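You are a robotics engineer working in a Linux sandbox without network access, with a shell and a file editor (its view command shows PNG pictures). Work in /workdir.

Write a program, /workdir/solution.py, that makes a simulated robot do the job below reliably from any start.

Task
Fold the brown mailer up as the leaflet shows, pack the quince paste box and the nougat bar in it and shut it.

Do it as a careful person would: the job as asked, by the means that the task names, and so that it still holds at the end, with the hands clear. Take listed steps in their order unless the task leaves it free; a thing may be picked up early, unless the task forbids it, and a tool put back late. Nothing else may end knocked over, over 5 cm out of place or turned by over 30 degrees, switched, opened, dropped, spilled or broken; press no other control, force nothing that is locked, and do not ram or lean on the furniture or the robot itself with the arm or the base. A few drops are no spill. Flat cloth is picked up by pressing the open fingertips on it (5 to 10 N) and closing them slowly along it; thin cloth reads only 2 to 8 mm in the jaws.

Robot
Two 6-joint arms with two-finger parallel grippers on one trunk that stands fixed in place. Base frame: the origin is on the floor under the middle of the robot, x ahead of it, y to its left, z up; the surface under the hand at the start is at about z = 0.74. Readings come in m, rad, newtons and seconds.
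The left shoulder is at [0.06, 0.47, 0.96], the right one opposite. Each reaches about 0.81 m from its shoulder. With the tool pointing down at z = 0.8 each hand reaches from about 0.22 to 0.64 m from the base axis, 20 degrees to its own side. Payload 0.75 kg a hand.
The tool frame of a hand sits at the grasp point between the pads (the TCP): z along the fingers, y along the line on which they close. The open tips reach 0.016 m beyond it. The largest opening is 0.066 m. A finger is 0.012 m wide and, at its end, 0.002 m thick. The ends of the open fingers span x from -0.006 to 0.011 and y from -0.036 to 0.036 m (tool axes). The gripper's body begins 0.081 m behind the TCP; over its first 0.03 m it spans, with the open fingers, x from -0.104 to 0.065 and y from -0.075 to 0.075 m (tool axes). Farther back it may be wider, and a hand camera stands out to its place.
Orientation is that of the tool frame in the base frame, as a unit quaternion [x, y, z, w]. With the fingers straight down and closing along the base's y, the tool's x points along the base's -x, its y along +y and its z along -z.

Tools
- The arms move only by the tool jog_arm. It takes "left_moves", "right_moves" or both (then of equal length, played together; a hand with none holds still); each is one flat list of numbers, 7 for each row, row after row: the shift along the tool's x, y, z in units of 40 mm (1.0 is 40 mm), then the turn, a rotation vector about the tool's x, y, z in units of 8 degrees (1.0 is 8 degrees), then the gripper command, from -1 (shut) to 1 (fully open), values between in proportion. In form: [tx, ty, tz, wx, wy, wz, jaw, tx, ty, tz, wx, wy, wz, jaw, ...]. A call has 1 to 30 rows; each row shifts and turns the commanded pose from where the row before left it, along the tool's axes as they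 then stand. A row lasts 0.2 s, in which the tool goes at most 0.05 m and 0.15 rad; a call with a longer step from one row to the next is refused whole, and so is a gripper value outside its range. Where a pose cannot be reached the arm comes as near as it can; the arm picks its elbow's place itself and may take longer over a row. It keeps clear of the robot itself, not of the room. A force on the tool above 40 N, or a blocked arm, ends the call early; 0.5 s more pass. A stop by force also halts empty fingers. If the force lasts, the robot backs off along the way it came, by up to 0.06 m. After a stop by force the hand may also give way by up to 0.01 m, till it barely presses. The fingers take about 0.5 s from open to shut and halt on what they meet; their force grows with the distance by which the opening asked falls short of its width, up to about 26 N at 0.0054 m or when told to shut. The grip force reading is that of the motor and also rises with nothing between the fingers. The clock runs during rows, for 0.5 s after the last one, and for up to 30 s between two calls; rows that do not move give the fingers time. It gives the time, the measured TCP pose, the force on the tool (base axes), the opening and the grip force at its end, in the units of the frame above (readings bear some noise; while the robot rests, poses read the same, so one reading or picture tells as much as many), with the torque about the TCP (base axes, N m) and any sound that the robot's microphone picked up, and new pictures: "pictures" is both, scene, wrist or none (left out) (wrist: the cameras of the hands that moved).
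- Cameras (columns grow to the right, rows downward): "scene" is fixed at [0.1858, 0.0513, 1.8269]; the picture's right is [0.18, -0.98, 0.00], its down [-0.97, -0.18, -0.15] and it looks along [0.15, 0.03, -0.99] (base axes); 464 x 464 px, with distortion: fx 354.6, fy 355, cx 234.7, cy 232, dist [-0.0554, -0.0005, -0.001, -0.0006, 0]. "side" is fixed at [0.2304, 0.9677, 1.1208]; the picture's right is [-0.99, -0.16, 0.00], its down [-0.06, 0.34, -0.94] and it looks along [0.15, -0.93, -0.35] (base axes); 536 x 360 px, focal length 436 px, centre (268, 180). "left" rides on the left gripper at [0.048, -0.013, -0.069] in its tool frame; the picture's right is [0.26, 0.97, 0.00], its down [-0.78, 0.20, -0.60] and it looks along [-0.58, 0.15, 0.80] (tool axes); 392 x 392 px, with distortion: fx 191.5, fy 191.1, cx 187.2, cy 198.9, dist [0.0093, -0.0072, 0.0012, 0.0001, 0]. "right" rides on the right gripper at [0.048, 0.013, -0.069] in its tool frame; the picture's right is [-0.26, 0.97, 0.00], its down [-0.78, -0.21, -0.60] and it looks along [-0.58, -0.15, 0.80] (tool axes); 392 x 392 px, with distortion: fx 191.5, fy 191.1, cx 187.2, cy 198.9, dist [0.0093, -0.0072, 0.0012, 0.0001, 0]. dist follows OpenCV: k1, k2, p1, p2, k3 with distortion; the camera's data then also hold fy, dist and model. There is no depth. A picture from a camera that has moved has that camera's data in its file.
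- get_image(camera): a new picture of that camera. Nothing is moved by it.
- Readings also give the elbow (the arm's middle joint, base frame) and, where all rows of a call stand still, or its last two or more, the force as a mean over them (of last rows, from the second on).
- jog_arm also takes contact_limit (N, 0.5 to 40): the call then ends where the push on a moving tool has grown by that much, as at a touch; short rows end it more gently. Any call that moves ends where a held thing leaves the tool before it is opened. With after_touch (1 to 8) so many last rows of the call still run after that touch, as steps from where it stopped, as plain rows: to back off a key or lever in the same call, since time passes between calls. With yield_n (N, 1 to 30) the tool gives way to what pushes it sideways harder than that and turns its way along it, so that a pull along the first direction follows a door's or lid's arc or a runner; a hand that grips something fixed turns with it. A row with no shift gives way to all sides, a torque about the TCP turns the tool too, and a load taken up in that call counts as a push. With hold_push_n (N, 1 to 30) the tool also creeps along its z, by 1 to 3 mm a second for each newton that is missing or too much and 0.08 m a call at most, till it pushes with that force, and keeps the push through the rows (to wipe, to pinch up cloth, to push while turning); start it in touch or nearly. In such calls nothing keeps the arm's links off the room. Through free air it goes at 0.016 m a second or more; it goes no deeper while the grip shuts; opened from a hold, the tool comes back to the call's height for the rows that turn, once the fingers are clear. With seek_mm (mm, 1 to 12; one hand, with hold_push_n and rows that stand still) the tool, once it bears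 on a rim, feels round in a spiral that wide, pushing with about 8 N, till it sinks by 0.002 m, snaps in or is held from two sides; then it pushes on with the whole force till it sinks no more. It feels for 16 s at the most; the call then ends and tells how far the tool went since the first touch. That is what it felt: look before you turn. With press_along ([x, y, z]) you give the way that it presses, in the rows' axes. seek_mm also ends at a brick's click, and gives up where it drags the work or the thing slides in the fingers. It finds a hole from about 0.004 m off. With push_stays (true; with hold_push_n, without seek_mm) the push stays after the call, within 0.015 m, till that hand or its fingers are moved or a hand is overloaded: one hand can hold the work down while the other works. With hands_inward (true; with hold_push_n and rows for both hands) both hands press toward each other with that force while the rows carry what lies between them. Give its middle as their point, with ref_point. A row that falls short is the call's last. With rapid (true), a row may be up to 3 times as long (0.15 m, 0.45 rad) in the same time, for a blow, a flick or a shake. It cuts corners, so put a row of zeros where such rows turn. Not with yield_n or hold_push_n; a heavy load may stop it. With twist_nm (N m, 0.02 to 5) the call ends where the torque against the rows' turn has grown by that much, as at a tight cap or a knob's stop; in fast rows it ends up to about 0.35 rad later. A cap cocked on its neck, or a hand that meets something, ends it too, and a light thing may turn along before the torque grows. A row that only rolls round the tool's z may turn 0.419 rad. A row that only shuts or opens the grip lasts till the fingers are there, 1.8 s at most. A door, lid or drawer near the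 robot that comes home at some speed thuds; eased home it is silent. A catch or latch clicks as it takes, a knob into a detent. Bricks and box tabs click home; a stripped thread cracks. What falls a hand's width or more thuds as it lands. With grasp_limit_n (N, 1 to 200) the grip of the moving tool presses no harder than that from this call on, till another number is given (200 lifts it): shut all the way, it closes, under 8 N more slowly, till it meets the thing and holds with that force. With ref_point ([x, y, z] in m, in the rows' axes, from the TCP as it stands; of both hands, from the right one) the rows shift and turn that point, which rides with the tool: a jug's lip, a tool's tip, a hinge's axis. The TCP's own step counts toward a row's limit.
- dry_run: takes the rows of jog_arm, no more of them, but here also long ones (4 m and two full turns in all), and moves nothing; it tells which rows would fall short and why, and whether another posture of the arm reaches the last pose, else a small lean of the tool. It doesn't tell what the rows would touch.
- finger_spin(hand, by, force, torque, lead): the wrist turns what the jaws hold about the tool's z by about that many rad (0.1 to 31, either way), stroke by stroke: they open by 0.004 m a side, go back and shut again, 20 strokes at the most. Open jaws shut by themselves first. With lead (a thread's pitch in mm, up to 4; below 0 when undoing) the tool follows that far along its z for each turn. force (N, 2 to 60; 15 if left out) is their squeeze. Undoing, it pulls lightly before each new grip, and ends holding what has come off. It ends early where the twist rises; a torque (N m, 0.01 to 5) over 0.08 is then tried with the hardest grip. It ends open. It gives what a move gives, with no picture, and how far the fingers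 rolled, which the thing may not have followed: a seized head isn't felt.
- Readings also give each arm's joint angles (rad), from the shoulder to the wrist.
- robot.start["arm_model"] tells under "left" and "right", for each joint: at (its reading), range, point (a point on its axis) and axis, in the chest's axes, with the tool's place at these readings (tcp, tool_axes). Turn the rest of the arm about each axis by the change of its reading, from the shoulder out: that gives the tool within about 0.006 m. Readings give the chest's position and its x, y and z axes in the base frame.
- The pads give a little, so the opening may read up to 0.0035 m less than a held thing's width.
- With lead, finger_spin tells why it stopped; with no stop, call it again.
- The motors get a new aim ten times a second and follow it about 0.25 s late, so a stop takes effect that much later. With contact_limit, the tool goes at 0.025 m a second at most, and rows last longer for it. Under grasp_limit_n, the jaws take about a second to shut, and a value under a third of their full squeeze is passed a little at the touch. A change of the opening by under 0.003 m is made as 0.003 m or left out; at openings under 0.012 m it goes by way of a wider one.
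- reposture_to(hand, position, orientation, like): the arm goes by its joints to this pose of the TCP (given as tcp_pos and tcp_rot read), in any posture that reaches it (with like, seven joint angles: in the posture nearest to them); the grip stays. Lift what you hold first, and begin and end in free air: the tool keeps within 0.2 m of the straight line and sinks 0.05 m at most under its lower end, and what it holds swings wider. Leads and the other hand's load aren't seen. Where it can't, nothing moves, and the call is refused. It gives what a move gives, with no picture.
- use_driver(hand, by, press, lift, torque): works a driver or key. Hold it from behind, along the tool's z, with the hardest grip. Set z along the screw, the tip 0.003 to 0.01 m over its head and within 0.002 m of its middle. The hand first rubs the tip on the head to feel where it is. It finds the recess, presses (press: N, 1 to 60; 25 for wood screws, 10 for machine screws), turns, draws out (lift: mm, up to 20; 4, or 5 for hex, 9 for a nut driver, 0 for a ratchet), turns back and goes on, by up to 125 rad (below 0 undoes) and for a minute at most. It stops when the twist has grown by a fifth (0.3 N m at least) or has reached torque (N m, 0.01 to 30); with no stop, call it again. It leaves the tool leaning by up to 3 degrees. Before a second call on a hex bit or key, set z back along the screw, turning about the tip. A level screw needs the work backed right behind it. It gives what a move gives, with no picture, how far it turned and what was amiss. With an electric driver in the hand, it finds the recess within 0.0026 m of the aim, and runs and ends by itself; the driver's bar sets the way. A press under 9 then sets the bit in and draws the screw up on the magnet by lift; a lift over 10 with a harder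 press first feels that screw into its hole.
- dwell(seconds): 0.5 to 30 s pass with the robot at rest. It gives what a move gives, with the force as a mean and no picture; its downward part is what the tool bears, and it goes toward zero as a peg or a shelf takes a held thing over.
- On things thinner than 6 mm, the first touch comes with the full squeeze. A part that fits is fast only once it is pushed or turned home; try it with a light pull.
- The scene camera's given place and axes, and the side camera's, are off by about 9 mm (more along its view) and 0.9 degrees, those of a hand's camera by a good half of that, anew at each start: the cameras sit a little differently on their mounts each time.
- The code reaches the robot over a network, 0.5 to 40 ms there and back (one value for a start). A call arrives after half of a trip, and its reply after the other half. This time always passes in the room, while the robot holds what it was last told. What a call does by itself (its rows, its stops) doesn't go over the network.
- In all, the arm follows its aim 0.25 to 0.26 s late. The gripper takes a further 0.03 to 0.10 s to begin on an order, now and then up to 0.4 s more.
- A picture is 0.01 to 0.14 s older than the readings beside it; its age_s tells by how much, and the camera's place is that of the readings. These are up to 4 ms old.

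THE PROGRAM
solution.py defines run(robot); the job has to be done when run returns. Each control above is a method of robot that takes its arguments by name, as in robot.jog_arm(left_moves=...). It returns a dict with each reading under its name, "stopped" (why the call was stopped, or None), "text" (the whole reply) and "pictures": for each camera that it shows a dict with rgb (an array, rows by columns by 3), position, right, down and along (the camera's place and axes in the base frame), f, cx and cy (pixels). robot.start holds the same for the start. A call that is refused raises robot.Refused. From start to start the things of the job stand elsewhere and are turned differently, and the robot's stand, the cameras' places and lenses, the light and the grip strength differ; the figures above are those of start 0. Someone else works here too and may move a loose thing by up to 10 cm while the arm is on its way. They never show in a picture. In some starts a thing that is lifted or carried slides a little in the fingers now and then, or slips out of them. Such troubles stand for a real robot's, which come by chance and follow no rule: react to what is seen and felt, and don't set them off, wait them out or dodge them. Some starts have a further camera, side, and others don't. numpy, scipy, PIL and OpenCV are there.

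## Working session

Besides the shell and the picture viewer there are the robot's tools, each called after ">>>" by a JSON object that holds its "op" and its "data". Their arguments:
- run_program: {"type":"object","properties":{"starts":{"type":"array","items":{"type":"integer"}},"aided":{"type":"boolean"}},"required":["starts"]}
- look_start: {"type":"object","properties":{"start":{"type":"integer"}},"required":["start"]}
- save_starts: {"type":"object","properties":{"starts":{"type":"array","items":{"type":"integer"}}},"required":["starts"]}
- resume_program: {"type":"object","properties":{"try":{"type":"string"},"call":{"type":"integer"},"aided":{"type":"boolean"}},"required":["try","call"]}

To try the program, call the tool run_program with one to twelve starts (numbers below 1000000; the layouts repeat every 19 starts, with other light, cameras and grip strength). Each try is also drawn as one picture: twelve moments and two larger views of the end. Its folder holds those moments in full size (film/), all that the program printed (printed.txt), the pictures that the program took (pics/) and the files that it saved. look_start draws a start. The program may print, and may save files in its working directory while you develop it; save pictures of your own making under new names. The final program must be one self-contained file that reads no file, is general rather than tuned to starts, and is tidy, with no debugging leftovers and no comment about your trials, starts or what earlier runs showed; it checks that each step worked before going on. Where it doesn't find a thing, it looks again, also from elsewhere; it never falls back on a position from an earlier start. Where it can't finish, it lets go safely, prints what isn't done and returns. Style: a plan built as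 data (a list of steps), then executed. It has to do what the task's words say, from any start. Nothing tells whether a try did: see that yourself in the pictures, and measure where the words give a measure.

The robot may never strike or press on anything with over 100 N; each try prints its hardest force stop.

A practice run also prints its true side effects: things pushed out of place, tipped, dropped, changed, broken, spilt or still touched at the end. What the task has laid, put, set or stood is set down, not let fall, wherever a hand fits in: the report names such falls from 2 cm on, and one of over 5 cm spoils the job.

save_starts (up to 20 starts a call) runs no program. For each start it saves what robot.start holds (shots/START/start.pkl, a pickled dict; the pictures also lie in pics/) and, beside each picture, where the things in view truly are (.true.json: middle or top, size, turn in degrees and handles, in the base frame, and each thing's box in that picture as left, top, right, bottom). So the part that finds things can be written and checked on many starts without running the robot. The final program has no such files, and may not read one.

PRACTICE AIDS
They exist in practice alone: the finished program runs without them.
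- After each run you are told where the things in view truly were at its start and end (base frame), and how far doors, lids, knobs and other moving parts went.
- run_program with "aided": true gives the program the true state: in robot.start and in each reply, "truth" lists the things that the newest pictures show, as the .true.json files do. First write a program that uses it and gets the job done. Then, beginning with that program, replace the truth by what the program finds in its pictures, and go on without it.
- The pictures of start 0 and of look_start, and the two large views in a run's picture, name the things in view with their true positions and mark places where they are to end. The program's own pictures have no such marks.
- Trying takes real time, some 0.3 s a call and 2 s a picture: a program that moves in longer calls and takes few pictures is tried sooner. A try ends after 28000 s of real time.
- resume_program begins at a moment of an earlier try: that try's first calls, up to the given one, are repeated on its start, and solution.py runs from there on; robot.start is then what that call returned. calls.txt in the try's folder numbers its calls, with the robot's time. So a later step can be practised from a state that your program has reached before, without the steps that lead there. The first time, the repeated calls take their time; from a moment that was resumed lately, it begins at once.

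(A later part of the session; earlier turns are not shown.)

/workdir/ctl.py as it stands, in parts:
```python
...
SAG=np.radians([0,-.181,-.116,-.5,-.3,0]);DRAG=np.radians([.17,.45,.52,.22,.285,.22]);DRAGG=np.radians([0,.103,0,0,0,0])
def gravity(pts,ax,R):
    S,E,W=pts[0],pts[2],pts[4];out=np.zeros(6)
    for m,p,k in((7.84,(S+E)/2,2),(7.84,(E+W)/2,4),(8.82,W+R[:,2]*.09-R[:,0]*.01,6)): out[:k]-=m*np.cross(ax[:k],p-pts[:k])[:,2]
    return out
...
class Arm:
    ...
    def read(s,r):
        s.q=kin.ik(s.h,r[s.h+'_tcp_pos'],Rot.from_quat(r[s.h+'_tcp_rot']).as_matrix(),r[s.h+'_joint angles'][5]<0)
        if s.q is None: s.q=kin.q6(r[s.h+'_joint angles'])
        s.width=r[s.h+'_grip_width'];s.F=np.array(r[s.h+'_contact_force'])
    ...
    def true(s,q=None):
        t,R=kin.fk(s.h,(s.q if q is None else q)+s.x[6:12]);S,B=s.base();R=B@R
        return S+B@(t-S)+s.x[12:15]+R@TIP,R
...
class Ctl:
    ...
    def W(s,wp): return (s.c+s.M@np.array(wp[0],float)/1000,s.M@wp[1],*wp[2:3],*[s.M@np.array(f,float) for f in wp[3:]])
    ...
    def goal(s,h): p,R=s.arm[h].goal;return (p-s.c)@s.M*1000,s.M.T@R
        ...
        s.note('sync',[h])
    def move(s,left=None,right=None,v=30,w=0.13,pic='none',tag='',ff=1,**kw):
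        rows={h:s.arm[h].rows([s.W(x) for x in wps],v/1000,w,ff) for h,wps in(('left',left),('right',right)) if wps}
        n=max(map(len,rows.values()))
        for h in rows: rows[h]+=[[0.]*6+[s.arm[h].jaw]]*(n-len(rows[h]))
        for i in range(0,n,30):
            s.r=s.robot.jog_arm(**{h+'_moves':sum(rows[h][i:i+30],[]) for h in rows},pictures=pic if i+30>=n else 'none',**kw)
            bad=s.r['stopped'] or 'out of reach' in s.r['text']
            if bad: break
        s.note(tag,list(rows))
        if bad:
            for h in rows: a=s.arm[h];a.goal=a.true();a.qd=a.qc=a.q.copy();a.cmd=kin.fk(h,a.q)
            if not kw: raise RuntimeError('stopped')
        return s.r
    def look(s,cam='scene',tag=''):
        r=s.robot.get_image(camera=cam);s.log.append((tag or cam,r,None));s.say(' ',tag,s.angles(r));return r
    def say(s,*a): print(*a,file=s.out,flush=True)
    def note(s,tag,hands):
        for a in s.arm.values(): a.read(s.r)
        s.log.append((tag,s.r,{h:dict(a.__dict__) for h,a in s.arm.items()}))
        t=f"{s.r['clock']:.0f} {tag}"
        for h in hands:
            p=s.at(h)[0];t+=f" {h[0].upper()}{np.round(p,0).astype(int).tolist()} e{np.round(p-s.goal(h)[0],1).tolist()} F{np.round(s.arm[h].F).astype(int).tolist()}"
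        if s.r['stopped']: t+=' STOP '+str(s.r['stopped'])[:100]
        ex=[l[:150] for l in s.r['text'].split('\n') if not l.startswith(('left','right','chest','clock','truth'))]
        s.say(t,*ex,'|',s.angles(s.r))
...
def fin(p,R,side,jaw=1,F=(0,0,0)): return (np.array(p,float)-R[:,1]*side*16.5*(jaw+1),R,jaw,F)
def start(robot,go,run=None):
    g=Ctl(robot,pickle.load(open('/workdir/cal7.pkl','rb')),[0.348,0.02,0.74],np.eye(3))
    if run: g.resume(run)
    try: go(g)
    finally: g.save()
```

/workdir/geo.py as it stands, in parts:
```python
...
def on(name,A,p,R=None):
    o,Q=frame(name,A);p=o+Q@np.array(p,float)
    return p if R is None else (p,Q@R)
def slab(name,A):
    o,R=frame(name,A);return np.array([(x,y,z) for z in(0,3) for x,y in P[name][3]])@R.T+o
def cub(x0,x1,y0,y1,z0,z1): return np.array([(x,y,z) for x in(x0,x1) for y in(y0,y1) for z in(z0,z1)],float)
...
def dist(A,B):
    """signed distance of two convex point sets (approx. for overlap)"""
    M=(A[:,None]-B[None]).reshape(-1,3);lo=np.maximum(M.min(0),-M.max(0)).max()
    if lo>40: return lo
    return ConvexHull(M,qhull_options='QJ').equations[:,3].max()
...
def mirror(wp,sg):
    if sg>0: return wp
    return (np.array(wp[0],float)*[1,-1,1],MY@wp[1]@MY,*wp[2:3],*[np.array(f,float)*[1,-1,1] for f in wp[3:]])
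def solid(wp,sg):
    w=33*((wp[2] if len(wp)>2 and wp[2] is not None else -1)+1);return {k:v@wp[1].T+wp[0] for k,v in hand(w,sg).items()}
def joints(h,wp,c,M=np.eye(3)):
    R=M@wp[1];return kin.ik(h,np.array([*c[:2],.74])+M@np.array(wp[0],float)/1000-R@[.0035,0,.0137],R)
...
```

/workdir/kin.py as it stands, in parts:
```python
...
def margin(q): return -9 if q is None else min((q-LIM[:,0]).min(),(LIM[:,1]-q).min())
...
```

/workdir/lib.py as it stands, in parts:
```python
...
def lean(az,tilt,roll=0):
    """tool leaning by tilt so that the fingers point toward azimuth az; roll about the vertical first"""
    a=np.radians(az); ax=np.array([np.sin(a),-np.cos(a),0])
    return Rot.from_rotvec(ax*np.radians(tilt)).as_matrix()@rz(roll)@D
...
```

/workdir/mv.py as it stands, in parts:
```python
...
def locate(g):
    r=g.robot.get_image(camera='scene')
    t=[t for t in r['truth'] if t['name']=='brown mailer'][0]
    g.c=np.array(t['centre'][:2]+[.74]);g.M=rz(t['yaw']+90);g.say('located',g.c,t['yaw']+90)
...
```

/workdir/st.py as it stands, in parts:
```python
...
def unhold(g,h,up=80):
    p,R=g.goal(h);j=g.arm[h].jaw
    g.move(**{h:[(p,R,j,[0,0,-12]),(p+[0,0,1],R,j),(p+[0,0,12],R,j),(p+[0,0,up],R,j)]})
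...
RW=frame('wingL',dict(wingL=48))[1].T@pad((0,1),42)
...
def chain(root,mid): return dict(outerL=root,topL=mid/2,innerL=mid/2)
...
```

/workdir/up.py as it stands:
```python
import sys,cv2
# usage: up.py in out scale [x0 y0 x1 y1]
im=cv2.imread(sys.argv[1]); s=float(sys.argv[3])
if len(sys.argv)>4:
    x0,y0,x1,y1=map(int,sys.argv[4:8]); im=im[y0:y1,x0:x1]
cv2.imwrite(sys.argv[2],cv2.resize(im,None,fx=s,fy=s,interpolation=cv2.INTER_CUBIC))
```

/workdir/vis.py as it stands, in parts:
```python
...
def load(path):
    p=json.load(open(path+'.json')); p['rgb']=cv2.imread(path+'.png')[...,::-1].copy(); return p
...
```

```bash
cd /workdir && cat runs/039_start7/out.txt | cut -c1-260; tail -3 runs/039_start7/calls.txt
```

```text
382 resumed after  L[32, 84, 138] e[1.8, -1.4, 7.5] F[0, -2, -2] R[34, -50, 124] e[0.4, -0.2, 1.5] F[-1, -1, -2] taken | M[31, -3, 0] y1 t0 BW=88 FW=88 L=-46 LFE=90 LIW=88 LLW=10 LOW=90 LWT=91 RBE=78 RFE=78
located [0.379 0.017 0.74 ] 1.0
383 sync L[-4, 74, 146] e[-3.9, 3.5, -23.8] F[2, -3, -2] | M[0, 0, 0] y1 t0 BW=88 FW=88 L=-46 LFE=90 LIW=88 LLW=10 LOW=90 LWT=91 RBE=78 RFE=78
384  L[-1, 45, 11] e[-1.4, 0.0, -1.1] F[1, -1, 2] | M[0, 0, 0] y1 t0 BW=88 FW=88 L=-46 LFE=90 LIW=88 LLW=10 LOW=90 LWT=91 RBE=78 RFE=78
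386 hold L[-1, 45, 2] e[-1.4, 0.2, -0.2] F[2, 2, 30] | M[0, 0, 0] y1 t0 BW=88 FW=88 L=-46 LFE=90 LIW=88 LLW=10 LOW=90 LWT=91 RBE=78 RFE=78
388 sync R[-2, -230, 135] e[-2.2, 0.2, -15.4] F[6, 4, -2] | M[0, 0, 0] y1 t0 BW=88 FW=88 L=-46 LFE=90 LIW=88 LLW=10 LOW=90 LWT=91 RBE=78 RFE=78
390  R[0, -197, 14] e[-0.2, -0.7, -0.3] F[0, 0, 2] | M[0, 0, 0] y1 t0 BW=88 FW=88 L=-46 LFE=90 LIW=88 LOW=90 LWT=91 RBE=78 RFE=78
393 in R[1, -189, 3] e[0.9, -1.3, 1.3] F[-4, -11, 14] | M[0, 0, 0] y1 t0 BW=88 FW=88 L=-46 LFE=90 LIW=88 LOW=90 LWT=91 RBE=78 RFE=78
394 lift 5 R[1, -188, 4] e[0.8, -1.1, -1.1] F[-7, -15, 3] | M[0, 0, 0] y2 t0 BW=88 FW=88 L=-46 LFE=90 LIW=88 LOW=90 LWT=91 RBE=78 RFE=78 RIW=2 RWT=2
395 lift 15 R[2, -187, 13] e[1.5, -1.0, 0.2] F[-3, -14, -1] | M[0, 0, 0] y2 t0 BW=88 FW=88 L=-46 LFE=90 LIW=88 LOW=90 LWT=91 RBE=78 RFE=78 RIW=8 RWT=7
396 lift 30 R[2, -182, 26] e[1.6, -2.1, -1.2] F[-3, -15, 0] | M[0, 0, 0] y2 t0 BW=88 FW=88 LFE=90 LIW=88 LOW=90 LWT=91 RBE=78 RFE=78 RIW=15 RWT=13
398 lift 45 R[1, -168, 42] e[0.6, 2.0, -1.2] F[6, 1, 0] | M[0, 0, 0] y2 t0 BW=88 FW=88 LFE=90 LIW=88 LOW=90 LWT=91 RBE=78 RFE=78 RIW=37 RWT=13
399 lift 60 R[-2, -155, 53] e[-2.2, 1.7, -2.7] F[5, 4, -2] | M[0, 0, 0] y2 t0 BW=88 FW=88 LFE=90 LIW=88 LOW=90 LWT=91 RBE=78 RFE=78 RIW=43 ROW=6 RWT=12
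402 off R[0, -214, 72] e[-0.2, -0.4, -0.5] F[5, 4, -3] | M[0, 0, 0] y2 t0 BW=88 FW=88 L=-46 LFE=90 LIW=88 LOW=90 LWT=91 RBE=78 RFE=78 RIW=19 RWT=1
404 ready R[1, -239, 7] e[1.0, -0.3, 0.1] F[-4, -1, 3] | M[0, 0, 0] y2 t0 BW=88 FW=88 L=-46 LFE=90 LIW=88 LLW=10 LOW=90 LWT=91 RFE=78 RIW=19 RWT=1
405 under R[1, -213, 3] e[0.6, 0.5, -0.8] F[-4, -3, 3] | M[0, 0, 0] y2 t0 BW=88 FW=88 LBE=90 LFE=90 LIW=88 LOW=90 LWT=91 RBE=78 RFE=78 RIW=19 RWT=1
407 roll (6, 4, 31) R[1, -204, 27] e[1.4, 0.7, 0.3] F[-1, -1, -4] | M[-1, 0, 0] y2 t0 BW=88 FW=88 LBE=90 LFE=90 LIW=88 LOW=90 LWT=91 RBE=78 RFE=78 RIW=28 ROW=5 RWT=5
408 roll (13, 7, 38) R[1, -189, 48] e[1.2, 1.1, 1.0] F[-1, -3, -3] | M[-1, 0, 0] y2 t0 BW=88 FW=88 LBE=90 LFE=90 LIW=88 LOW=90 LWT=91 RBE=78 RFE=78 RIW=36 ROW=11 RWT=10
410 roll (24, 10, 43) R[1, -168, 68] e[0.9, 0.5, 0.9] F[1, -4, -3] | M[-1, 0, 0] y2 t0 BW=88 FW=88 LBE=90 LFE=90 LIW=88 LOW=90 LWT=91 RBE=78 RFE=78 RIW=41 ROW=22 RWT=12
412 roll (40, 10, 42) R[0, -146, 83] e[0.5, 1.4, 2.5] F[-4, -5, 2] | M[-1, 0, 0] y2 t0 BW=87 FW=87 LBE=90 LFE=90 LIW=89 LOW=90 LWT=91 RBE=82 RFE=82 RIW=38 ROW=41 RWT=10
413 roll (58, 10, 42) R[0, -124, 83] e[-0.3, 1.6, -0.0] F[-1, -2, -4] | M[-1, 0, 0] y2 t0 BW=87 FW=87 LBE=90 LFE=90 LIW=89 LOW=90 LWT=91 RBE=86 RFE=86 RIW=31 ROW=63 RWT=7
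414 roll (76, 10, 42) R[-1, -105, 77] e[-0.8, 1.0, -2.0] F[-5, -5, 3] | M[-1, 0, 0] y2 t0 BW=87 FW=87 LBE=90 LFE=90 LIW=89 LOW=90 LWT=91 RBE=89 RFE=89 RIW=27 ROW=82 RWT=5
416 roll (90, 15, 44) R[0, -91, 70] e[-0.4, -1.6, -4.1] F[-5, -9, 6] | M[-1, 0, 0] y2 t0 BW=87 FW=88 LBE=90 LFE=90 LIW=89 LOW=90 LWT=91 RBE=90 RFE=90 RIW=39 ROW=90 RWT=24
416 roll (90, 45, 46) R[-1, -87, 59] e[-0.5, -2.5, -5.6] F[-3, -5, 7] | M[-1, 0, 0] y2 t0 BW=87 FW=88 LBE=90 LFE=90 LIW=89 LOW=90 LWT=91 RBE=90 RFE=90 RIW=38 ROW=90 RWT=70
417 roll (90, 70, 46) R[-1, -85, 51] e[-1.1, -1.4, -5.3] F[-1, 0, 7] | M[-1, 0, 0] y2 t0 BW=87 FW=88 LBE=90 LFE=90 LIW=89 LOW=90 LWT=91 RBE=89 RFE=89 RIW=38 ROW=87 RWT=90
418 roll (90, 98, 46) R[-1, -87, 45] e[-1.0, -1.5, -2.5] F[2, 7, 8] | M[-1, 0, 0] y2 t0 BW=88 FW=88 LBE=90 LFE=90 LIW=89 LOW=90 LWT=91 RBE=89 RFE=89 RIW=64 ROW=88 RWT=88
   M[-1, 0, 0] y2 t0 BW=88 FW=88 LBE=90 LFE=90 LIW=89 LOW=90 LWT=91 RBE=89 RFE=89 RIW=63 ROW=89 RWT=92
428 sq (90, 95, 58) R[-1, -87, 37] e[-0.7, -2.4, -3.1] F[-4, -2, 5] | M[-1, 0, 0] y2 t0 BW=88 FW=88 LBE=90 LFE=90 LIW=89 LOW=90 LWT=91 RBE=89 RFE=89 RIW=63 ROW=89 RWT=98
430 sq (90, 92, 72) R[0, -84, 32] e[0.2, 0.7, 0.4] F[-5, -4, 3] | M[-1, 0, 0] y2 t0 BW=88 FW=88 LBE=90 LFE=90 LIW=89 LOW=90 LWT=91 RBE=89 RFE=89 RIW=64 ROW=89 RWT=98
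430 w25 z28 R[1, -82, 28] e[0.6, 0.9, 0.2] F[-4, -6, 3] | M[-1, 0, 0] y2 t0 BW=88 FW=88 LBE=90 LFE=90 LIW=89 LOW=90 LWT=91 RBE=89 RFE=89 RIW=59 ROW=89 RWT=98
   width 0.0248 1.2
432 w29 z12 R[2, -79, 13] e[2.0, 1.1, 0.5] F[-4, -5, 4] | M[-1, 0, 0] y2 t0 BW=88 FW=88 LBE=90 LFE=90 LIW=89 LOW=90 LWT=91 RBE=89 RFE=89 RIW=61 ROW=89 RWT=98
   width 0.029 0.7
434 w25 z12 R[2, -82, 13] e[2.1, 0.3, 1.1] F[-1, -1, 0] STOP stopped in row 2 (right hand): the held thing left the tool; the commanded pose is now the measured  stopped in row 2 (right hand): the held thing left the tool; the commanded pose is now the measure
209 430.5 s jog_arm
210 432.1 s jog_arm
211 433.9 s jog_arm
```

```bash
cd /workdir && python3 -c "
import pickle
L=pickle.load(open('runs/039_start7/log.pkl','rb'))
r=L[-1][1];print(r['stopped']);print('\n'.join(l for l in r['text'].split('\n') if not l.startswith('truth'))[:1500]);print(r.keys())
L=pickle.load(open('runs/038_start7/log.pkl','rb'))
r=[x[1] for x in L if x[0]=='press 0'][0];print(r.keys());print(r.get('heard'))
"; cat kin.py; cat flat.py; cat vis.py
```

```text
stopped in row 2 (right hand): the held thing left the tool; the commanded pose is now the measured one
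clock: 433.9
left_tcp_pos: [0.3762, 0.0708, 0.7596]
left_tcp_rot: [0.717, -0.693, 0.054, 0.059]
left_contact_force: [-1.1, 0.3, 5.9]
left_ft_torque: [0.01, -0.03, -0.05]
left_grip_width: 0.0168
left_grasp_force: 0.0
left_joint angles: [0.859, 0.749, 0.0, 1.478, 0.15, 0.803, 2.365]
left_elbow: [0.2222, 0.2829, 1.1391]
right_tcp_pos: [0.3851, -0.0616, 0.7702]
right_tcp_rot: [-0.014, 1.0, 0.01, 0.014]
right_contact_force: [-1.2, -1.3, 0.4]
right_ft_torque: [0.13, -0.05, 0.01]
right_grip_width: 0.0248
right_grasp_force: 0.2
right_joint angles: [0.902, 0.808, 0.0, 1.302, -0.01, 0.998, 0.878]
right_elbow: [0.22, -0.2679, 1.124]
right joints allow a turn about the tool's z of: [2.094, -3.84]
chest position: [-0.0002, 0.0001, 0.96]
chest axes: [[1.0, 0.0, 0.0002], [0.0, 1.0, 0.0], [-0.0002, 0.0, 1.0]]
stopped in row 2 (right hand): the held thing left the tool; the commanded pose is now the measured one
dict_keys(['stopped', 'text', 'clock', 'left_tcp_pos', 'left_tcp_rot', 'left_contact_force', 'left_ft_torque', 'left_grip_width', 'left_grasp_force', 'left_joint angles', 'left_elbow', 'right_tcp_pos', 'right_tcp_rot', 'right_contact_force', 'right_ft_torque', 'right_grip_width', 'right_grasp_force', 'right_joint angles', 'right_elbow', "right joints allow a turn about the tool's z of", 'chest position', 'chest axes', 'stopped in row 2 (right hand)', 'truth', 'pictures'])
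dict_keys(['stopped', 'text', 'clock', 'left_tcp_pos', 'left_tcp_rot', 'left_contact_force', 'left_ft_torque', 'left_grip_width', 'left_grasp_force', 'left_joint angles', 'left_elbow', 'right_tcp_pos', 'right_tcp_rot', 'right_contact_force', 'right_ft_torque', 'right_grip_width', 'right_grasp_force', 'right_joint angles', 'right_elbow', "left joints allow a turn about the tool's z of", 'chest position', 'chest axes', 'heard', 'truth', 'pictures'])
click, click
import numpy as np
from scipy.spatial.transform import Rotation as Rot
SG={'left':1,'right':-1}
LIM=np.array([[-3.054,3.054],[-1.815,1.2217],[0.035,3.1067],[-3.054,3.054],[-1.8326,2.199],[-3.054,3.054]])
def _r(ax,a):
    c,s=np.cos(a),np.sin(a)
    return np.array({'x':[[1,0,0],[0,c,-s],[0,s,c]],'y':[[c,0,s],[0,1,0],[-s,0,c]],'z':[[c,-s,0],[s,c,0],[0,0,1]]}[ax])
def q6(q): q=list(q); return np.array(q[:2]+q[3:]) if len(q)==7 else np.array(q)
def chain(h,q):
    """joint points, axes, tcp, R"""
    m=-SG[h]; S=np.array([0.06,0.47*SG[h],0.96])
    R1=_r('z',m*q[0]);R2=R1@_r('y',q[1]);E=S+R2@[0.05955,0,0.3]
    R3=R2@_r('y',q[2]);W=E+R3@[0,0,0.3];R4=R3@_r('z',m*q[3]);R5=R4@_r('y',q[4]);R6=R5@_r('z',m*q[5])
    pts=np.array([S,S,E,E,W,W]);ax=np.array([m*R1[:,2],R1[:,1],R1[:,1],m*R3[:,2],R4[:,1],m*R5[:,2]])
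    return pts,ax,W+R6[:,2]*0.1997,R6
def fk(h,q): return chain(h,q)[2:]
def ik(h,p,R,flip=False):
    m=-SG[h]; S=np.array([0.06,0.47*SG[h],0.96]); W=np.array(p)-R[:,2]*0.1997-S
    q1=np.arctan2(W[1],W[0]);r=np.hypot(W[0],W[1]);d=np.linalg.norm(W);a=np.hypot(0.05955,0.3);b=0.3
    if d>=a+b: return None
    al=np.arccos((a*a+d*d-b*b)/(2*a*d));be=np.arccos((b*b+d*d-a*a)/(2*b*d));t=np.arctan2(r,W[2])
    q2=t-al-np.arctan2(0.05955,0.3);q3=t+be-q2
    Q=(_r('z',q1)@_r('y',q2+q3)).T@R
    s=-1 if flip else 1
    q5=s*np.arccos(np.clip(Q[2,2],-1,1));q4=np.arctan2(s*Q[1,2],s*Q[0,2]);q6_=np.arctan2(s*Q[2,1],-s*Q[2,0])
    return np.array([m*q1,q2,q3,m*q4,q5,m*q6_])
def margin(q): return -9 if q is None else min((q-LIM[:,0]).min(),(LIM[:,1]-q).min())
if __name__=='__main__':
    import pickle
    np.set_printoptions(precision=3,suppress=True,linewidth=160)
    for tag,r,c in pickle.load(open('runs/003_start0/log.pkl','rb'))[10:30:3]:
        for h in SG:
            q=q6(r[h+'_joint angles']);p,R=fk(h,q);Rm=Rot.from_quat(r[h+'_tcp_rot']).as_matrix()
            print(h,(p-r[h+'_tcp_pos'])*1000,np.degrees(Rot.from_matrix(R.T@Rm).magnitude()),ik(h,r[h+'_tcp_pos'],Rm)-q)
from vis import *
from scipy.ndimage import map_coordinates, gaussian_filter
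HALF=[(-119.2,10),(-119.2,90),(-117,90),(-114,115),(-101,140),(-63,140),(-59.5,136),(-59,91),(-56.5,91),(-56.5,156),(-53,156),(-51,223.5),(-40,223.5),None,(-19,223.5),(19,223.5),None,(40,223.5),(51,223.5),(53,156),(56.5,156),(56.5,91),(59,91),(59.5,136),(63,140),(101,140),(114,115),(117,90),(119.8,90),None,(123.5,92),(128,103),(137,113),(152,125),(167,134),(203,134),(221,82),(229,82),(229,76),(268,76),(277,73),(282.5,68),(285,60),(285,0)]
SLOTS=[[(x0,83),(x0,87),(x1,87),(x1,83),(x0,83)][::-1] for x0,x1 in((-41,-18),(18,41))]
def segs():
    S=[]
    for line in [HALF]+SLOTS:
        for a,b in zip(line,line[1:]):
            if a and b: S.append((a,b))
    return np.array(S,float)
def samples(S,step=4.):
    X=[];N=[];I=[]
    for i,(a,b) in enumerate(S):
        L=np.linalg.norm(b-a)
        if L<5: continue
        t=(b-a)/L;n=np.array([-t[1],t[0]]);k=max(1,int((L-2)/step))
        for u in (np.arange(k)+.5)/k:
            for sg in(1,-1):
                q=a+t*(1+u*(L-2));X.append([q[0],q[1]*sg,3]);N.append([n[0],n[1]*sg,0]);I.append((i,u))
    return np.array(X)/1000,np.array(N,float),np.array(I)
def feat(p):
    rgb=p['rgb'].astype(np.float32)
    L=np.log(rgb@np.array([0.1,0.3,0.6],np.float32)+8)
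    s=cv2.GaussianBlur(rgb,(0,0),1.0)
    warm=((s[...,0]-s[...,2])/(s[...,0]+10)>0.14)&(s[...,0]>45)
    return cv2.GaussianBlur(L,(0,0),0.6),cv2.erode(warm.astype(np.uint8),np.ones((3,3),np.uint8))
def search(p,F,pose,X,N,rng):
    L,ok=F
    uv=proj(p,pose,X);T=np.cross(N,[0,0,1.]);t=proj(p,pose,X+T*1e-3)-uv;t/=np.linalg.norm(t,axis=1)[:,None]+1e-9
    n=np.c_[-t[:,1],t[:,0]];n*=np.sign(((proj(p,pose,X+N*1e-3)-uv)*n).sum(1))[:,None]
    s=np.arange(-rng-1,rng+1.01,0.5)
    pr=0
    for o in(-1,0,1):
        P=uv[:,None]+n[:,None]*s[None,:,None]+t[:,None]*o
        pr=pr+map_coordinates(L,[P[...,1],P[...,0]],order=1,mode='nearest')/3
    g=pr[:,:-2]-pr[:,2:];s=s[1:-1]
    k=np.argmax((np.minimum(g,0.12)+0.05*g)[:,1:-1]*np.exp(-0.5*(s[1:-1]/rng)**2),1)+1;i=np.arange(len(k))
    for _ in range(2): k=np.clip(k+(g[i,k+1]>g[i,k])-(g[i,k-1]>g[i,k]).astype(int),1,len(s)-2)
    a,b,c=g[i,k-1],g[i,k],g[i,k+1];d=s[k]+0.5*np.clip(0.5*(a-c)/np.minimum(a-2*b+c,-1e-6),-1,1)
    q=uv+n*d[:,None];H,W=L.shape
    ins=(q[:,0]>3)&(q[:,0]<W-4)&(q[:,1]>3)&(q[:,1]<H-4)&(((X-pose[0])@pose[1])[:,2]>0.03)
    qi=np.clip(np.round(q-n*2.5).astype(int),0,W-1);qo=np.clip(np.round(q+n*5).astype(int),0,W-1)
    vis=ins&(ok[qi[:,1],qi[:,0]]>0)&(ok[qo[:,1],qo[:,0]]>0)
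    return q,n,vis&(b>0.02),vis
def ap(pose,x): return pose[0]+x[:3],Rot.from_rotvec(x[3:]).as_matrix()@pose[1]
def coarse(p,F,pose,c,M,X,N):
    res=0.002;pad=0.06
    best=(-1,)
    xr=(-0.125-pad,0.29+pad);yr=(-0.23-pad,0.23+pad)
    o=lambda im:ortho({**p,'rgb':im},pose,c,M,xr,yr,res)
    L=cv2.GaussianBlur(o(F[0]),(0,0),1.2);ok=cv2.erode((o(F[1].astype(np.float32))>0.9).astype(np.uint8),np.ones((5,5),np.uint8))
    gx=np.clip(cv2.Sobel(L,cv2.CV_32F,0,1)/8,-.025,.025)*ok;gy=np.clip(cv2.Sobel(L,cv2.CV_32F,1,0)/8,-.025,.025)*ok
    G=np.dstack([gx,gy]).astype(np.float32);m=20
    for a in np.radians(np.arange(-9,9.1,1.5)):
      for sc in(0.88,0.92,0.96,1,1.04,1.08,1.12):
        R=Rot.from_rotvec([0,0,a]).as_matrix();Y=X@R.T*sc;Nn=N@R.T
        T=np.zeros((G.shape[0]-2*m,G.shape[1]-2*m,2),np.float32)
        i=np.round((xr[1]-Y[:,0])/res).astype(int)-m;j=np.round((yr[1]-Y[:,1])/res).astype(int)-m
        k=(i>=0)&(i<T.shape[0])&(j>=0)&(j<T.shape[1]);T[i[k],j[k]]=Nn[k,:2]
        r=cv2.matchTemplate(G,T,cv2.TM_CCORR);u=np.unravel_index(r.argmax(),r.shape)
        if r.max()>best[0]: best=(r.max(),Y-np.array([u[0]-m,u[1]-m,0])*res)
    Y=best[1].copy();Y[:,2]=0.003;uv=proj(p,pose,Y@M.T+c);W=X@M.T+c
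    k=(uv>0).all(1)&(uv<p['rgb'].shape[0]).all(1)
    return ap(pose,least_squares(lambda x:(proj(p,ap(pose,x),W[k])-uv[k]).ravel(),np.zeros(6)).x)
def fit(p,c,M,S=None,pose=None,F=None):
    X,N,I=samples(segs() if S is None else S);F=F or feat(p)
    if pose is None: pose=coarse(p,F,campose(p),c,M,X,N);R=(10,7,5,4,3,2,2)
    else: R=(3,2)
    W=X@M.T+c;Nw=N@M.T
    for rng in R:
        q,n,k,vis=search(p,F,pose,W,Nw,rng)
        if k.sum()<20: return None
        r=least_squares(lambda x:np.r_[((proj(p,ap(pose,x),W[k])-q[k])*n[k]).sum(1),x[:3]*30,x[3:]*5],np.zeros(6),loss='cauchy',f_scale=rng/4)
        pose=ap(pose,r.x)
    e=r.fun[:-6]
    return dict(pose=pose,q=q[k],n=n[k],X=X[k],N=N[k],I=I[k],e=e,good=(abs(e)<0.8).sum(),vis=vis.sum(),J=r.jac)
def draw(p,f,c,M,s=2):
    im=cv2.resize(p['rgb'][...,::-1],None,fx=s,fy=s,interpolation=cv2.INTER_CUBIC)
    X,N,I=samples(segs())
    for u in proj(p,f['pose'],X@M.T+c):
        if abs(u).max()<2000: cv2.circle(im,tuple(np.round((u+.5)*s-.5).astype(int).tolist()),1,(0,0,255),-1)
    return im
if __name__=='__main__':
    import sys
    out={};ims=[]
    for run in sys.argv[1:]:
        L=pickle.load(open(f'runs/{run}/log.pkl','rb'));out[run]=[]
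        for tag,r,cm in L:
            if tag!='cal': continue
            t=[t for t in r['truth'] if t['name']=='brown mailer']
            if t: c=np.array(t[0]['centre'][:2]+[0.74]);M=Rot.from_euler('z',t[0]['yaw']+90,degrees=True).as_matrix()
            h=list(r['pictures'])[0];p=r['pictures'][h];f=fit(p,c,M)
            if f is None: print('fail');continue
            p0=campose(p);dR=f['pose'][1]@p0[1].T;tcp=f['pose'][0]+dR@(np.array(r[h+'_tcp_pos'])-p0[0])
            print(h[0],f['good'],f['vis'],np.median(abs(f['e'])).round(2),((tcp-r[h+'_tcp_pos'])*1000).round(1),np.degrees(Rot.from_matrix(dR).as_rotvec()).round(1))
            out[run].append((h,r,cm,f,c,M));ims.append(draw(p,f,c,M,1))
    pickle.dump(out,open('fits.pkl','wb'))
    cv2.imwrite('v/a.png',np.vstack([np.hstack(ims[i:i+12:3]) for i in(0,12,24)]))
import numpy as np, cv2, json, pickle
from scipy.spatial.transform import Rotation as Rot
from scipy.optimize import least_squares
np.set_printoptions(precision=3,suppress=True,linewidth=160)
def load(path):
    p=json.load(open(path+'.json')); p['rgb']=cv2.imread(path+'.png')[...,::-1].copy(); return p
def campose(p):
    R=np.array([p['right'],p['down'],p['along']],float).T
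    u,_,v=np.linalg.svd(R); return np.array(p['position'],float),u@v
def proj(p,pose,X):
    q=(np.asarray(X)-pose[0])@pose[1]; z=np.maximum(q[...,2],1e-4); x=q[...,0]/z;y=q[...,1]/z
    k1,k2,p1,p2,k3=p.get('dist',[0]*5); r=np.minimum(x*x+y*y,3.0); s=1+r*(k1+r*(k2+r*k3))
    return np.stack([p['cx']+p['f']*(x*s+2*p1*x*y+p2*(r+2*x*x)),p['cy']+p.get('fy',p['f'])*(y*s+p1*(r+2*y*y)+2*p2*x*y)],-1)
def ray(p,pose,uv):
    K=np.array([[p['f'],0,p['cx']],[0,p.get('fy',p['f']),p['cy']],[0,0,1]])
    n=cv2.undistortPoints(np.asarray(uv,float).reshape(-1,1,2),K,np.array(p.get('dist',[0]*5),float)).reshape(-1,2)
    return np.c_[n,np.ones(len(n))]@pose[1].T
def onplane(p,pose,uv,z):
    d=ray(p,pose,uv); return pose[0]+d*((z-pose[0][2])/d[:,2])[:,None]
def ortho(p,pose,c,M,xr,yr,res,z=0.003):
    xs=np.arange(xr[1],xr[0],-res);ys=np.arange(yr[1],yr[0],-res)
    X=np.stack([*np.meshgrid(xs,ys,indexing='ij'),np.full((len(xs),len(ys)),z)],-1)@M.T+c
    uv=proj(p,pose,X).astype(np.float32)
    return cv2.remap(p['rgb'],uv[...,0],uv[...,1],cv2.INTER_CUBIC)
```

```bash
cd /workdir && python3 - <<'EOF'
s=open('ctl.py').read()
old=s[s.index("    def move(s,left=None"):s.index("    def look(s")]
new='''    def rebase(s):
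        for a in s.arm.values(): a.goal=a.true();a.qd=a.qc=a.q.copy();a.cmd=kin.fk(a.h,a.q);a.push=np.zeros(3)
    def move(s,left=None,right=None,v=30,w=0.13,pic='none',tag='',ff=1,again=1,**kw):
        keep={h:[(*s.goal(h),a.jaw,s.M.T@a.push)] for h,a in s.arm.items()}
        rows={h:s.arm[h].rows([s.W(x) for x in wps],v/1000,w,ff) for h,wps in(('left',left),('right',right)) if wps}
        n=max(map(len,rows.values()))
        for h in rows: rows[h]+=[[0.]*6+[s.arm[h].jaw]]*(n-len(rows[h]))
        for i in range(0,n,30):
            s.r=s.robot.jog_arm(**{h+'_moves':sum(rows[h][i:i+30],[]) for h in rows},pictures=pic if i+30>=n else 'none',**kw)
            bad=s.r['stopped'] or 'out of reach' in s.r['text']
            if bad: break
        if bad:
            for a in s.arm.values(): a.read(s.r)
            s.rebase()
        s.note(tag,list(rows))
        if bad and again and 'held thing' in str(s.r['stopped']):
            return s.move((left or keep['left'])[-1:]*2,(right or keep['right'])[-1:]*2,v,w,pic,tag+' again',again=0)
        if bad and not kw: raise RuntimeError('stopped')
        return s.r
'''
open('ctl.py','w').write(s.replace(old,new).replace("'clock','truth')","'clock','truth','stopped')"))
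EOF
cat > solution.py <<'EOF'
import sys; sys.path.insert(0,'/workdir')
from st import *
def run(robot): start(robot,go,'039_start7')
def go(g):
    locate(g);p,R=g.goal('left');g.rebase()
    g.move(left=[(p,R,-.5,[0,0,-13]),(p,R,-.5,[0,-5,-26])],tag='rehold')
    sg=-1;h,o=('left','right')[::sg];mv=lambda wps,**k:g.move(**{h:[mirror(w,sg) for w in wps]},**k)
    for w,z in((22,12),(19,12),(16,12),(12,12),(9,12)):
        mv([fin([0,95,z],D,1,w/33-1)]*2,v=5,tag=f'w{w} z{z}');g.say('   width',g.arm[h].width,g.r[h+'_grasp_force'])
    mv([([0,89,13],D,0)]*3+[([0,89,110],D,0)],v=15,tag='open',pic='wrist')
    R=lean(0,0,90)
    mv([([0,88,110],R,.8),([0,88,75],R,.8)],tag='over',pic='wrist')
    mv([([0,88,66],R,.8,[0,0,-F]) for F in(0,8,16,22,22,22,10,0)],v=4,tag='press')
    mv([([0,88,130],R,.8)],tag='up',pic='wrist')
    unhold(g,o,130)
    g.move(left=[([-20,250,170],g.goal('left')[1],1)],right=[([-20,-250,170],g.goal('right')[1],1)],pic='both');g.look('side')
    locate(g)
EOF
```

```text
(no output)
```

>>> {"op": "resume_program", "data": {"try": "039_start7", "call": 211, "aided": true}}

```text
start 7: the program ran to its end; ended at 459 s after 17 calls; force stops 0; side effects: none; picture: runs/040_start7/film.png
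truly, at the start (base frame, m): brown mailer middle [0.348, 0.02, 0.741], turned -90.0 degrees; quince paste box middle [0.379, -0.353, 0.749], turned -91.0 degrees; brown mailer inside top [0.352, 0.02, 0.743], turned -90.0 degrees; nougat bar middle [0.384, 0.422, 0.749], turned 41.0 degrees; brown mailer left inner wall middle [0.348, 0.214, 0.741], turned to 0.0 degrees (shut 90.0, open 0.0); brown mailer left wall top middle [0.348, 0.18, 0.741], turned to 0.0 degrees (shut 90.0, open 0.0); brown mailer left back ear middle [0.435, 0.135, 0.741], turned to 0.0 degrees (shut 90.0, open 0.0); brown mailer left outer wall middle [0.348, 0.145, 0.741], turned to -0.0 degrees (shut 90.0, open 0.0); brown mailer left lid wing middle [0.523, 0.125, 0.741], turned to 0.0 degrees (shut 90.0, open 0.0); brown mailer left front ear middle [0.261, 0.135, 0.741], turned to -0.0 degrees (shut 90.0, open 0.0); brown mailer back wall middle [0.436, 0.02, 0.741], turned to -0.0 degrees (shut 90.0, open 0.0); brown mailer right front ear middle [0.261, -0.095, 0.741], turned to -0.0 degrees (shut 90.0, open 0.0); brown mailer right outer wall middle [0.348, -0.105, 0.741], turned to -0.0 degrees (shut 90.0, open 0.0); brown mailer lid middle [0.522, 0.02, 0.741], turned to -0.0 degrees (shut 90.0, open 0.0); brown mailer right wall top middle [0.348, -0.14, 0.741], turned to 0.0 degrees (shut 90.0, open 0.0); brown mailer front wall middle [0.26, 0.02, 0.741], turned to 0.0 degrees (shut 90.0, open 0.0)
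truly, at the end (base frame, m): brown mailer middle [0.38, 0.017, 0.741], turned -88.0 degrees; quince paste box middle [0.379, -0.353, 0.749], turned -91.0 degrees; brown mailer inside top [0.384, 0.017, 0.743], turned -88.0 degrees; nougat bar middle [0.384, 0.422, 0.749], turned 41.0 degrees; brown mailer right wall top middle [0.383, -0.073, 0.806], turned to 69.5 degrees (shut 90.0, open 0.0); brown mailer left wall top middle [0.376, 0.107, 0.804], turned to 90.7 degrees (shut 90.0, open 0.0); brown mailer left lid wing middle [0.473, 0.126, 0.844], turned to 10.4 degrees (shut 90.0, open 0.0); brown mailer right lid wing middle [0.484, -0.084, 0.841], turned to 0.2 degrees (shut 90.0, open 0.0); brown mailer right outer wall middle [0.384, -0.076, 0.773], turned to 89.9 degrees (shut 90.0, open 0.0); brown mailer right inner wall middle [0.383, -0.069, 0.776], turned to 109.1 degrees (shut 90.0, open 0.0); brown mailer left inner wall middle [0.376, 0.103, 0.773], turned to 88.7 degrees (shut 90.0, open 0.0); brown mailer lid middle [0.48, 0.021, 0.841], turned to -46.5 degrees (shut 90.0, open 0.0); brown mailer front wall middle [0.322, 0.015, 0.773], turned to 87.9 degrees (shut 90.0, open 0.0); brown mailer back wall middle [0.437, 0.019, 0.773], turned to 87.8 degrees (shut 90.0, open 0.0); brown mailer tuck flap middle [0.542, 0.023, 0.895], turned to 0.1 degrees (shut 90.0, open 0.0)
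truly, parts that move: brown mailer left inner wall turns from 90 (shut) to 0 (open) degrees: 0 at the start, 0 to 88.7 on the way, 88.7 at the end; brown mailer left wall top turns from 90 (shut) to 0 (open) degrees: 0 at the start, 0 to 90.9 on the way, 90.7 at the end; brown mailer left back ear turns from 90 (shut) to 0 (open) degrees: 0 at the start, 0 to 89.5 on the way, 89.5 at the end; brown mailer left outer wall turns from 90 (shut) to 0 (open) degrees: -0 at the start, -0 to 89.6 on the way, 89.5 at the end; brown mailer left lid wing turns from 90 (shut) to 0 (open) degrees: 0 at the start, 0 to 10.4 on the way, 10.4 at the end; brown mailer left front ear turns from 90 (shut) to 0 (open) degrees: -0 at the start, -0 to -0 on the way, -0 at the end; brown mailer back wall turns from 90 (shut) to 0 (open) degrees: -0 at the start, -0 to 88.1 on the way, 87.8 at the end; brown mailer right front ear turns from 90 (shut) to 0 (open) degrees: -0 at the start, -0 to 90.1 on the way, 89.5 at the end
```

```bash
cd /workdir && cat runs/040_start7/out.txt | cut -c1-200; tail -1 runs/040_start7/calls.txt; ls runs/040_start7/pics | tail
```

```text
434 resumed after w25 z12 L[28, 42, 2] e[-2.1, -0.4, 0.2] F[-2, 0, 6] R[35, -85, 13] e[2.3, 0.2, 1.3] F[-1, -1, 1] STOP stopped in row 2 (right hand): the held thing left the tool; the commanded pose 
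located [0.378 0.017 0.74 ] 2.0
435 rehold L[0, 45, 2] e[-2.0, -0.2, 0.1] F[-3, 4, 17] | M[0, 0, 0] y2 t0 BW=88 FW=88 LBE=90 LIW=89 LOW=90 LWT=91 RBE=89 RFE=89 RIW=79 ROW=89 RWT=85
436 w22 z12 R[1, -83, 14] e[0.7, 0.9, 1.8] F[4, 6, -4] | M[0, -1, 0] y2 t0 BW=88 FW=88 LBE=90 LIW=89 LOW=90 LWT=91 RBE=89 RFE=89 RIW=79 ROW=89 RWT=86
   width 0.0227 2.9
438 w19 z12 R[3, -84, 22] e[0.0, 0.0, 0.0] F[-1, -2, 0] STOP stopped in row 2 (right hand): the held thing left the tool; the commanded pose is now the measured  | M[1, 0, 0] y2 t0 BW=88 FW=88 LBE=90 
439 w19 z12 again L[0, 45, 2] e[-1.5, 0.0, 0.2] F[-3, 5, 18] R[4, -83, 22] e[3.7, 2.2, 9.8] F[-7, -12, 3] | M[1, 0, 0] y2 t0 BW=88 FW=88 LBE=90 LIW=89 LOW=90 LWT=91 RBE=90 RFE=90 RIW=89 ROW=90 RWT=77
   width 0.0199 3.8
440 w16 z12 R[4, -85, 22] e[3.9, 2.1, 10.0] F[5, 5, -3] | M[1, 0, 0] y2 t0 BW=88 FW=88 LBE=90 LIW=89 LOW=90 LWT=91 RBE=90 RFE=90 RIW=93 ROW=90 RWT=77
   width 0.0171 5.9
442 w12 z12 R[5, -87, 22] e[0.0, 0.0, 0.0] F[-1, -2, 0] STOP stopped in row 2 (right hand): the held thing left the tool; the commanded pose is now the measured  | M[2, 0, 0] y2 t0 BW=88 FW=88 LBE=90 
443 w12 z12 again L[1, 45, 2] e[-1.2, 0.3, 0.2] F[-4, 5, 17] R[5, -87, 22] e[4.7, 1.7, 10.1] F[-1, -5, 4] | M[2, 0, 0] y2 t0 BW=88 FW=88 LBE=90 LIW=89 LOW=90 LWT=91 RBE=90 RFE=90 RIW=107 ROW=90 RWT=70
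   width 0.0119 1.4
445 w9 z12 R[4, -88, 22] e[4.3, 2.1, 10.4] F[1, 1, -6] | M[2, 0, 1] y2 t0 BW=88 FW=88 LBE=90 LIW=89 LOW=90 LWT=91 RBE=90 RFE=90 RIW=109 ROW=90 RWT=69
   width 0.0101 3.8
447 open R[3, -86, 123] e[2.8, 3.1, 13.3] F[0, 0, -4] | M[2, 0, 0] y2 t0 BW=88 FW=88 LBE=90 LIW=89 LOW=90 LWT=91 RBE=90 RFE=90 RIW=109 ROW=90 RWT=69
451 over R[3, -84, 87] e[3.3, 3.6, 12.0] F[0, 1, 3] | M[2, 0, 0] y2 t0 BW=88 FW=88 LBE=90 LIW=89 LOW=90 LWT=91 RBE=90 RFE=90 RIW=109 ROW=90 RWT=69
454 press R[0, -87, 68] e[-0.3, 0.7, 1.8] F[-3, -4, 0] | M[2, 0, 0] y2 t0 BW=88 FW=88 LBE=90 LIW=89 LOW=90 LWT=91 RBE=90 RFE=90 RIW=109 ROW=90 RWT=69
455 up R[2, -84, 143] e[1.7, 3.7, 13.3] F[0, -1, -3] | M[2, 0, 0] y2 t0 BW=88 FW=88 LBE=90 LIW=89 LOW=90 LWT=91 RBE=90 RFE=90 RIW=109 ROW=90 RWT=69
457  L[5, 43, 144] e[3.1, -2.3, 12.0] F[0, 1, -3] | M[2, 0, 0] y2 t0 L=-46 LBE=90 LIW=89 LLW=10 LOW=90 LWT=91 RBE=90 RFE=90 RIW=109 ROW=90 RWT=70
459  L[-19, 248, 178] e[1.0, -2.0, 8.2] F[5, -3, 0] R[-18, -249, 179] e[2.3, 1.4, 8.7] F[6, 5, 0] | M[2, 0, 0] y2 t0 BW=88 FW=88 L=-46 LIW=89 LLW=10 LWT=91 RBE=90 RFE=90 RIW=109 ROW=90 RWT=70
   M[2, 0, 0] y2 t0 BW=88 FW=88 L=-46 LIW=89 LLW=10 LWT=91 RIW=109 ROW=90 RWT=70
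located [0.38  0.017 0.74 ] 2.0
228 458.9 s get_image
273_left.json
273_left.png
273_right.json
273_right.png
273_scene.json
273_scene.png
274_side.json
274_side.png
275_scene.json
275_scene.png
```

```bash
cd /workdir && python3 - <<'EOF'
s=open('ctl.py').read()
s=s.replace("for a in s.arm.values(): a.goal=a.true();a.qd=a.qc=a.q.copy();a.cmd=kin.fk(a.h,a.q);a.push=np.zeros(3)",
"for a in s.arm.values():\n            pts,ax,t,R=kin.chain(a.h,a.q);a.goal=a.true();a.qd=a.q.copy();a.qc=a.q+SAG*gravity(pts,ax,R);a.cmd=kin.fk(a.h,a.qc);a.push=np.zeros(3)")
open('ctl.py','w').write(s)
import json,glob
for i in range(19):
    T=json.load(open(glob.glob(f'shots/{i}/pics/*scene.true.json')[0]))
    T=T if isinstance(T,list) else T['things']
    print(i,[(t['name'][:3],t['centre'][:2],t['size'],t['yaw']) for t in T if t['name'] in('quince paste box','nougat bar')])
EOF
```

```text
0 [('qui', [0.348, -0.318], [0.11, 0.046, 0.019], 33.0), ('nou', [0.305, 0.479], [0.125, 0.034, 0.018], 19.0)]
1 [('qui', [0.408, -0.261], [0.11, 0.046, 0.019], 19.0), ('nou', [0.426, 0.564], [0.125, 0.034, 0.018], -78.0)]
2 [('qui', [0.394, -0.431], [0.11, 0.046, 0.019], -124.0), ('nou', [0.403, 0.301], [0.125, 0.034, 0.018], 1.0)]
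3 [('qui', [0.309, -0.386], [0.11, 0.046, 0.019], 25.0), ('nou', [0.342, 0.415], [0.125, 0.034, 0.018], 145.0)]
4 [('qui', [0.422, -0.29], [0.11, 0.046, 0.019], -168.0), ('nou', [0.378, 0.492], [0.125, 0.034, 0.018], -165.0)]
5 [('qui', [0.377, -0.447], [0.11, 0.046, 0.019], -84.0), ('nou', [0.393, 0.33], [0.125, 0.034, 0.018], -85.0)]
6 [('qui', [0.405, -0.404], [0.11, 0.046, 0.019], -90.0), ('nou', [0.367, 0.348], [0.125, 0.034, 0.018], -102.0)]
7 [('qui', [0.379, -0.353], [0.11, 0.046, 0.019], -91.0), ('nou', [0.384, 0.422], [0.125, 0.034, 0.018], 41.0)]
8 [('qui', [0.371, -0.422], [0.11, 0.046, 0.019], -34.0), ('nou', [0.309, 0.357], [0.125, 0.034, 0.018], -95.0)]
9 [('qui', [0.323, -0.35], [0.11, 0.046, 0.019], 161.0), ('nou', [0.325, 0.385], [0.125, 0.034, 0.018], 11.0)]
10 [('qui', [0.353, -0.299], [0.11, 0.046, 0.019], -26.0), ('nou', [0.336, 0.449], [0.125, 0.034, 0.018], 114.0)]
11 [('qui', [0.353, -0.265], [0.11, 0.046, 0.019], -102.0), ('nou', [0.323, 0.532], [0.125, 0.034, 0.018], -120.0)]
12 [('qui', [0.406, -0.385], [0.11, 0.046, 0.019], 8.0), ('nou', [0.402, 0.341], [0.125, 0.034, 0.018], 150.0)]
13 [('qui', [0.335, -0.431], [0.11, 0.046, 0.019], -78.0), ('nou', [0.313, 0.366], [0.125, 0.034, 0.018], 90.0)]
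14 [('qui', [0.308, -0.459], [0.11, 0.046, 0.019], 47.0), ('nou', [0.355, 0.318], [0.125, 0.034, 0.018], 179.0)]
15 [('qui', [0.356, -0.481], [0.11, 0.046, 0.019], -169.0), ('nou', [0.327, 0.285], [0.125, 0.034, 0.018], -2.0)]
16 [('qui', [0.358, -0.381], [0.11, 0.046, 0.019], 108.0), ('nou', [0.392, 0.396], [0.125, 0.034, 0.018], -118.0)]
17 [('qui', [0.376, -0.259], [0.11, 0.046, 0.019], -107.0), ('nou', [0.414, 0.528], [0.125, 0.034, 0.018], -100.0)]
18 [('qui', [0.336, -0.284], [0.11, 0.046, 0.019], 95.0), ('nou', [0.361, 0.46], [0.125, 0.034, 0.018], 2.0)]
```

```bash
cd /workdir && cat > t1.py <<'EOF'
from st import *
import geo,itertools
B=dict(front=88,back=88,lid=-46,**{k+n:90 for k in('fear','bear','outer','top','inner') for n in'LR'})
def clear(A,left,right,c=(.38,.017),skipL=(),skipR=('floor','table')):
    W={k:slab(k,A) for k in geo.P};W['table']=geo.cub(-160,600,-700,700,-30,0);o=[];Hs={}
    for h,wp,sg,skip in(('left',left,1,skipL),('right',right,-1,skipR)):
        if wp is None: continue
        Hs[h]=geo.solid(wp,sg);q=geo.joints(h,wp,c)
        if q is None or kin.margin(q)<.05: return (-99,'reach')
        o+=[(geo.dist(v,b),h[0]+k+'/'+n) for k,v in Hs[h].items() for n,b in W.items() if n not in skip]
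    if len(Hs)==2: o+=[(geo.dist(a,b)/2,k+'/'+n) for k,a in Hs['left'].items() for n,b in Hs['right'].items()]
    return min(o)
from geo import slab
if __name__=='__main__':
    A=dict(B,wingL=95,wingR=92);wp=(*on('wingL',A,[185,107,1.5],RW),-1)
    res=[]
    for x,y,roll,az,t in itertools.product((-10,5),(-40,-25),(-90,90,-135,135,180),(90,45),(12,20)):
        res.append((clear(A,wp,(np.array([x,y,3.]),lean(az,t,roll),-1),skipL=list(geo.P)),x,y,roll,az,t))
    for r in sorted(res)[::-1][:10]: print(r)
EOF
python3 t1.py; python3 up.py shots/0/pics/000_scene.png v/a.png 4 130 20 300 170 2>/dev/null; ls shots/0/pics
```

```text
((np.float64(6.120171418914761), 'rrail/wingR'), 5, -25, -90, 45, 12)
((np.float64(5.203621658059874), 'rf+/innerR'), -10, -25, 180, 90, 12)
((np.float64(4.0889638990093236), 'rail/body'), 5, -25, 180, 45, 12)
((np.float64(0.4440987409274997), 'rf+/innerR'), 5, -25, 180, 45, 20)
((np.float64(0.26418277285496716), 'rrail/wingR'), -10, -25, -90, 90, 12)
((np.float64(-0.41847732324642095), 'rcam/lid'), 5, -25, 180, 90, 12)
((np.float64(-0.8231964471566036), 'rail/body'), 5, -25, 135, 90, 12)
((np.float64(-1.2560019374208944), 'rf+/front'), 5, -25, 135, 45, 12)
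((np.float64(-1.409142052120684), 'rf-/front'), -10, -25, 180, 45, 12)
((np.float64(-2.236643994033855), 'rf-/front'), -10, -25, -90, 45, 12)
000_left.json
000_left.png
000_left.true.json
000_right.json
000_right.png
000_right.true.json
000_scene.json
000_scene.png
000_scene.true.json
000_side.json
000_side.png
000_side.true.json
```

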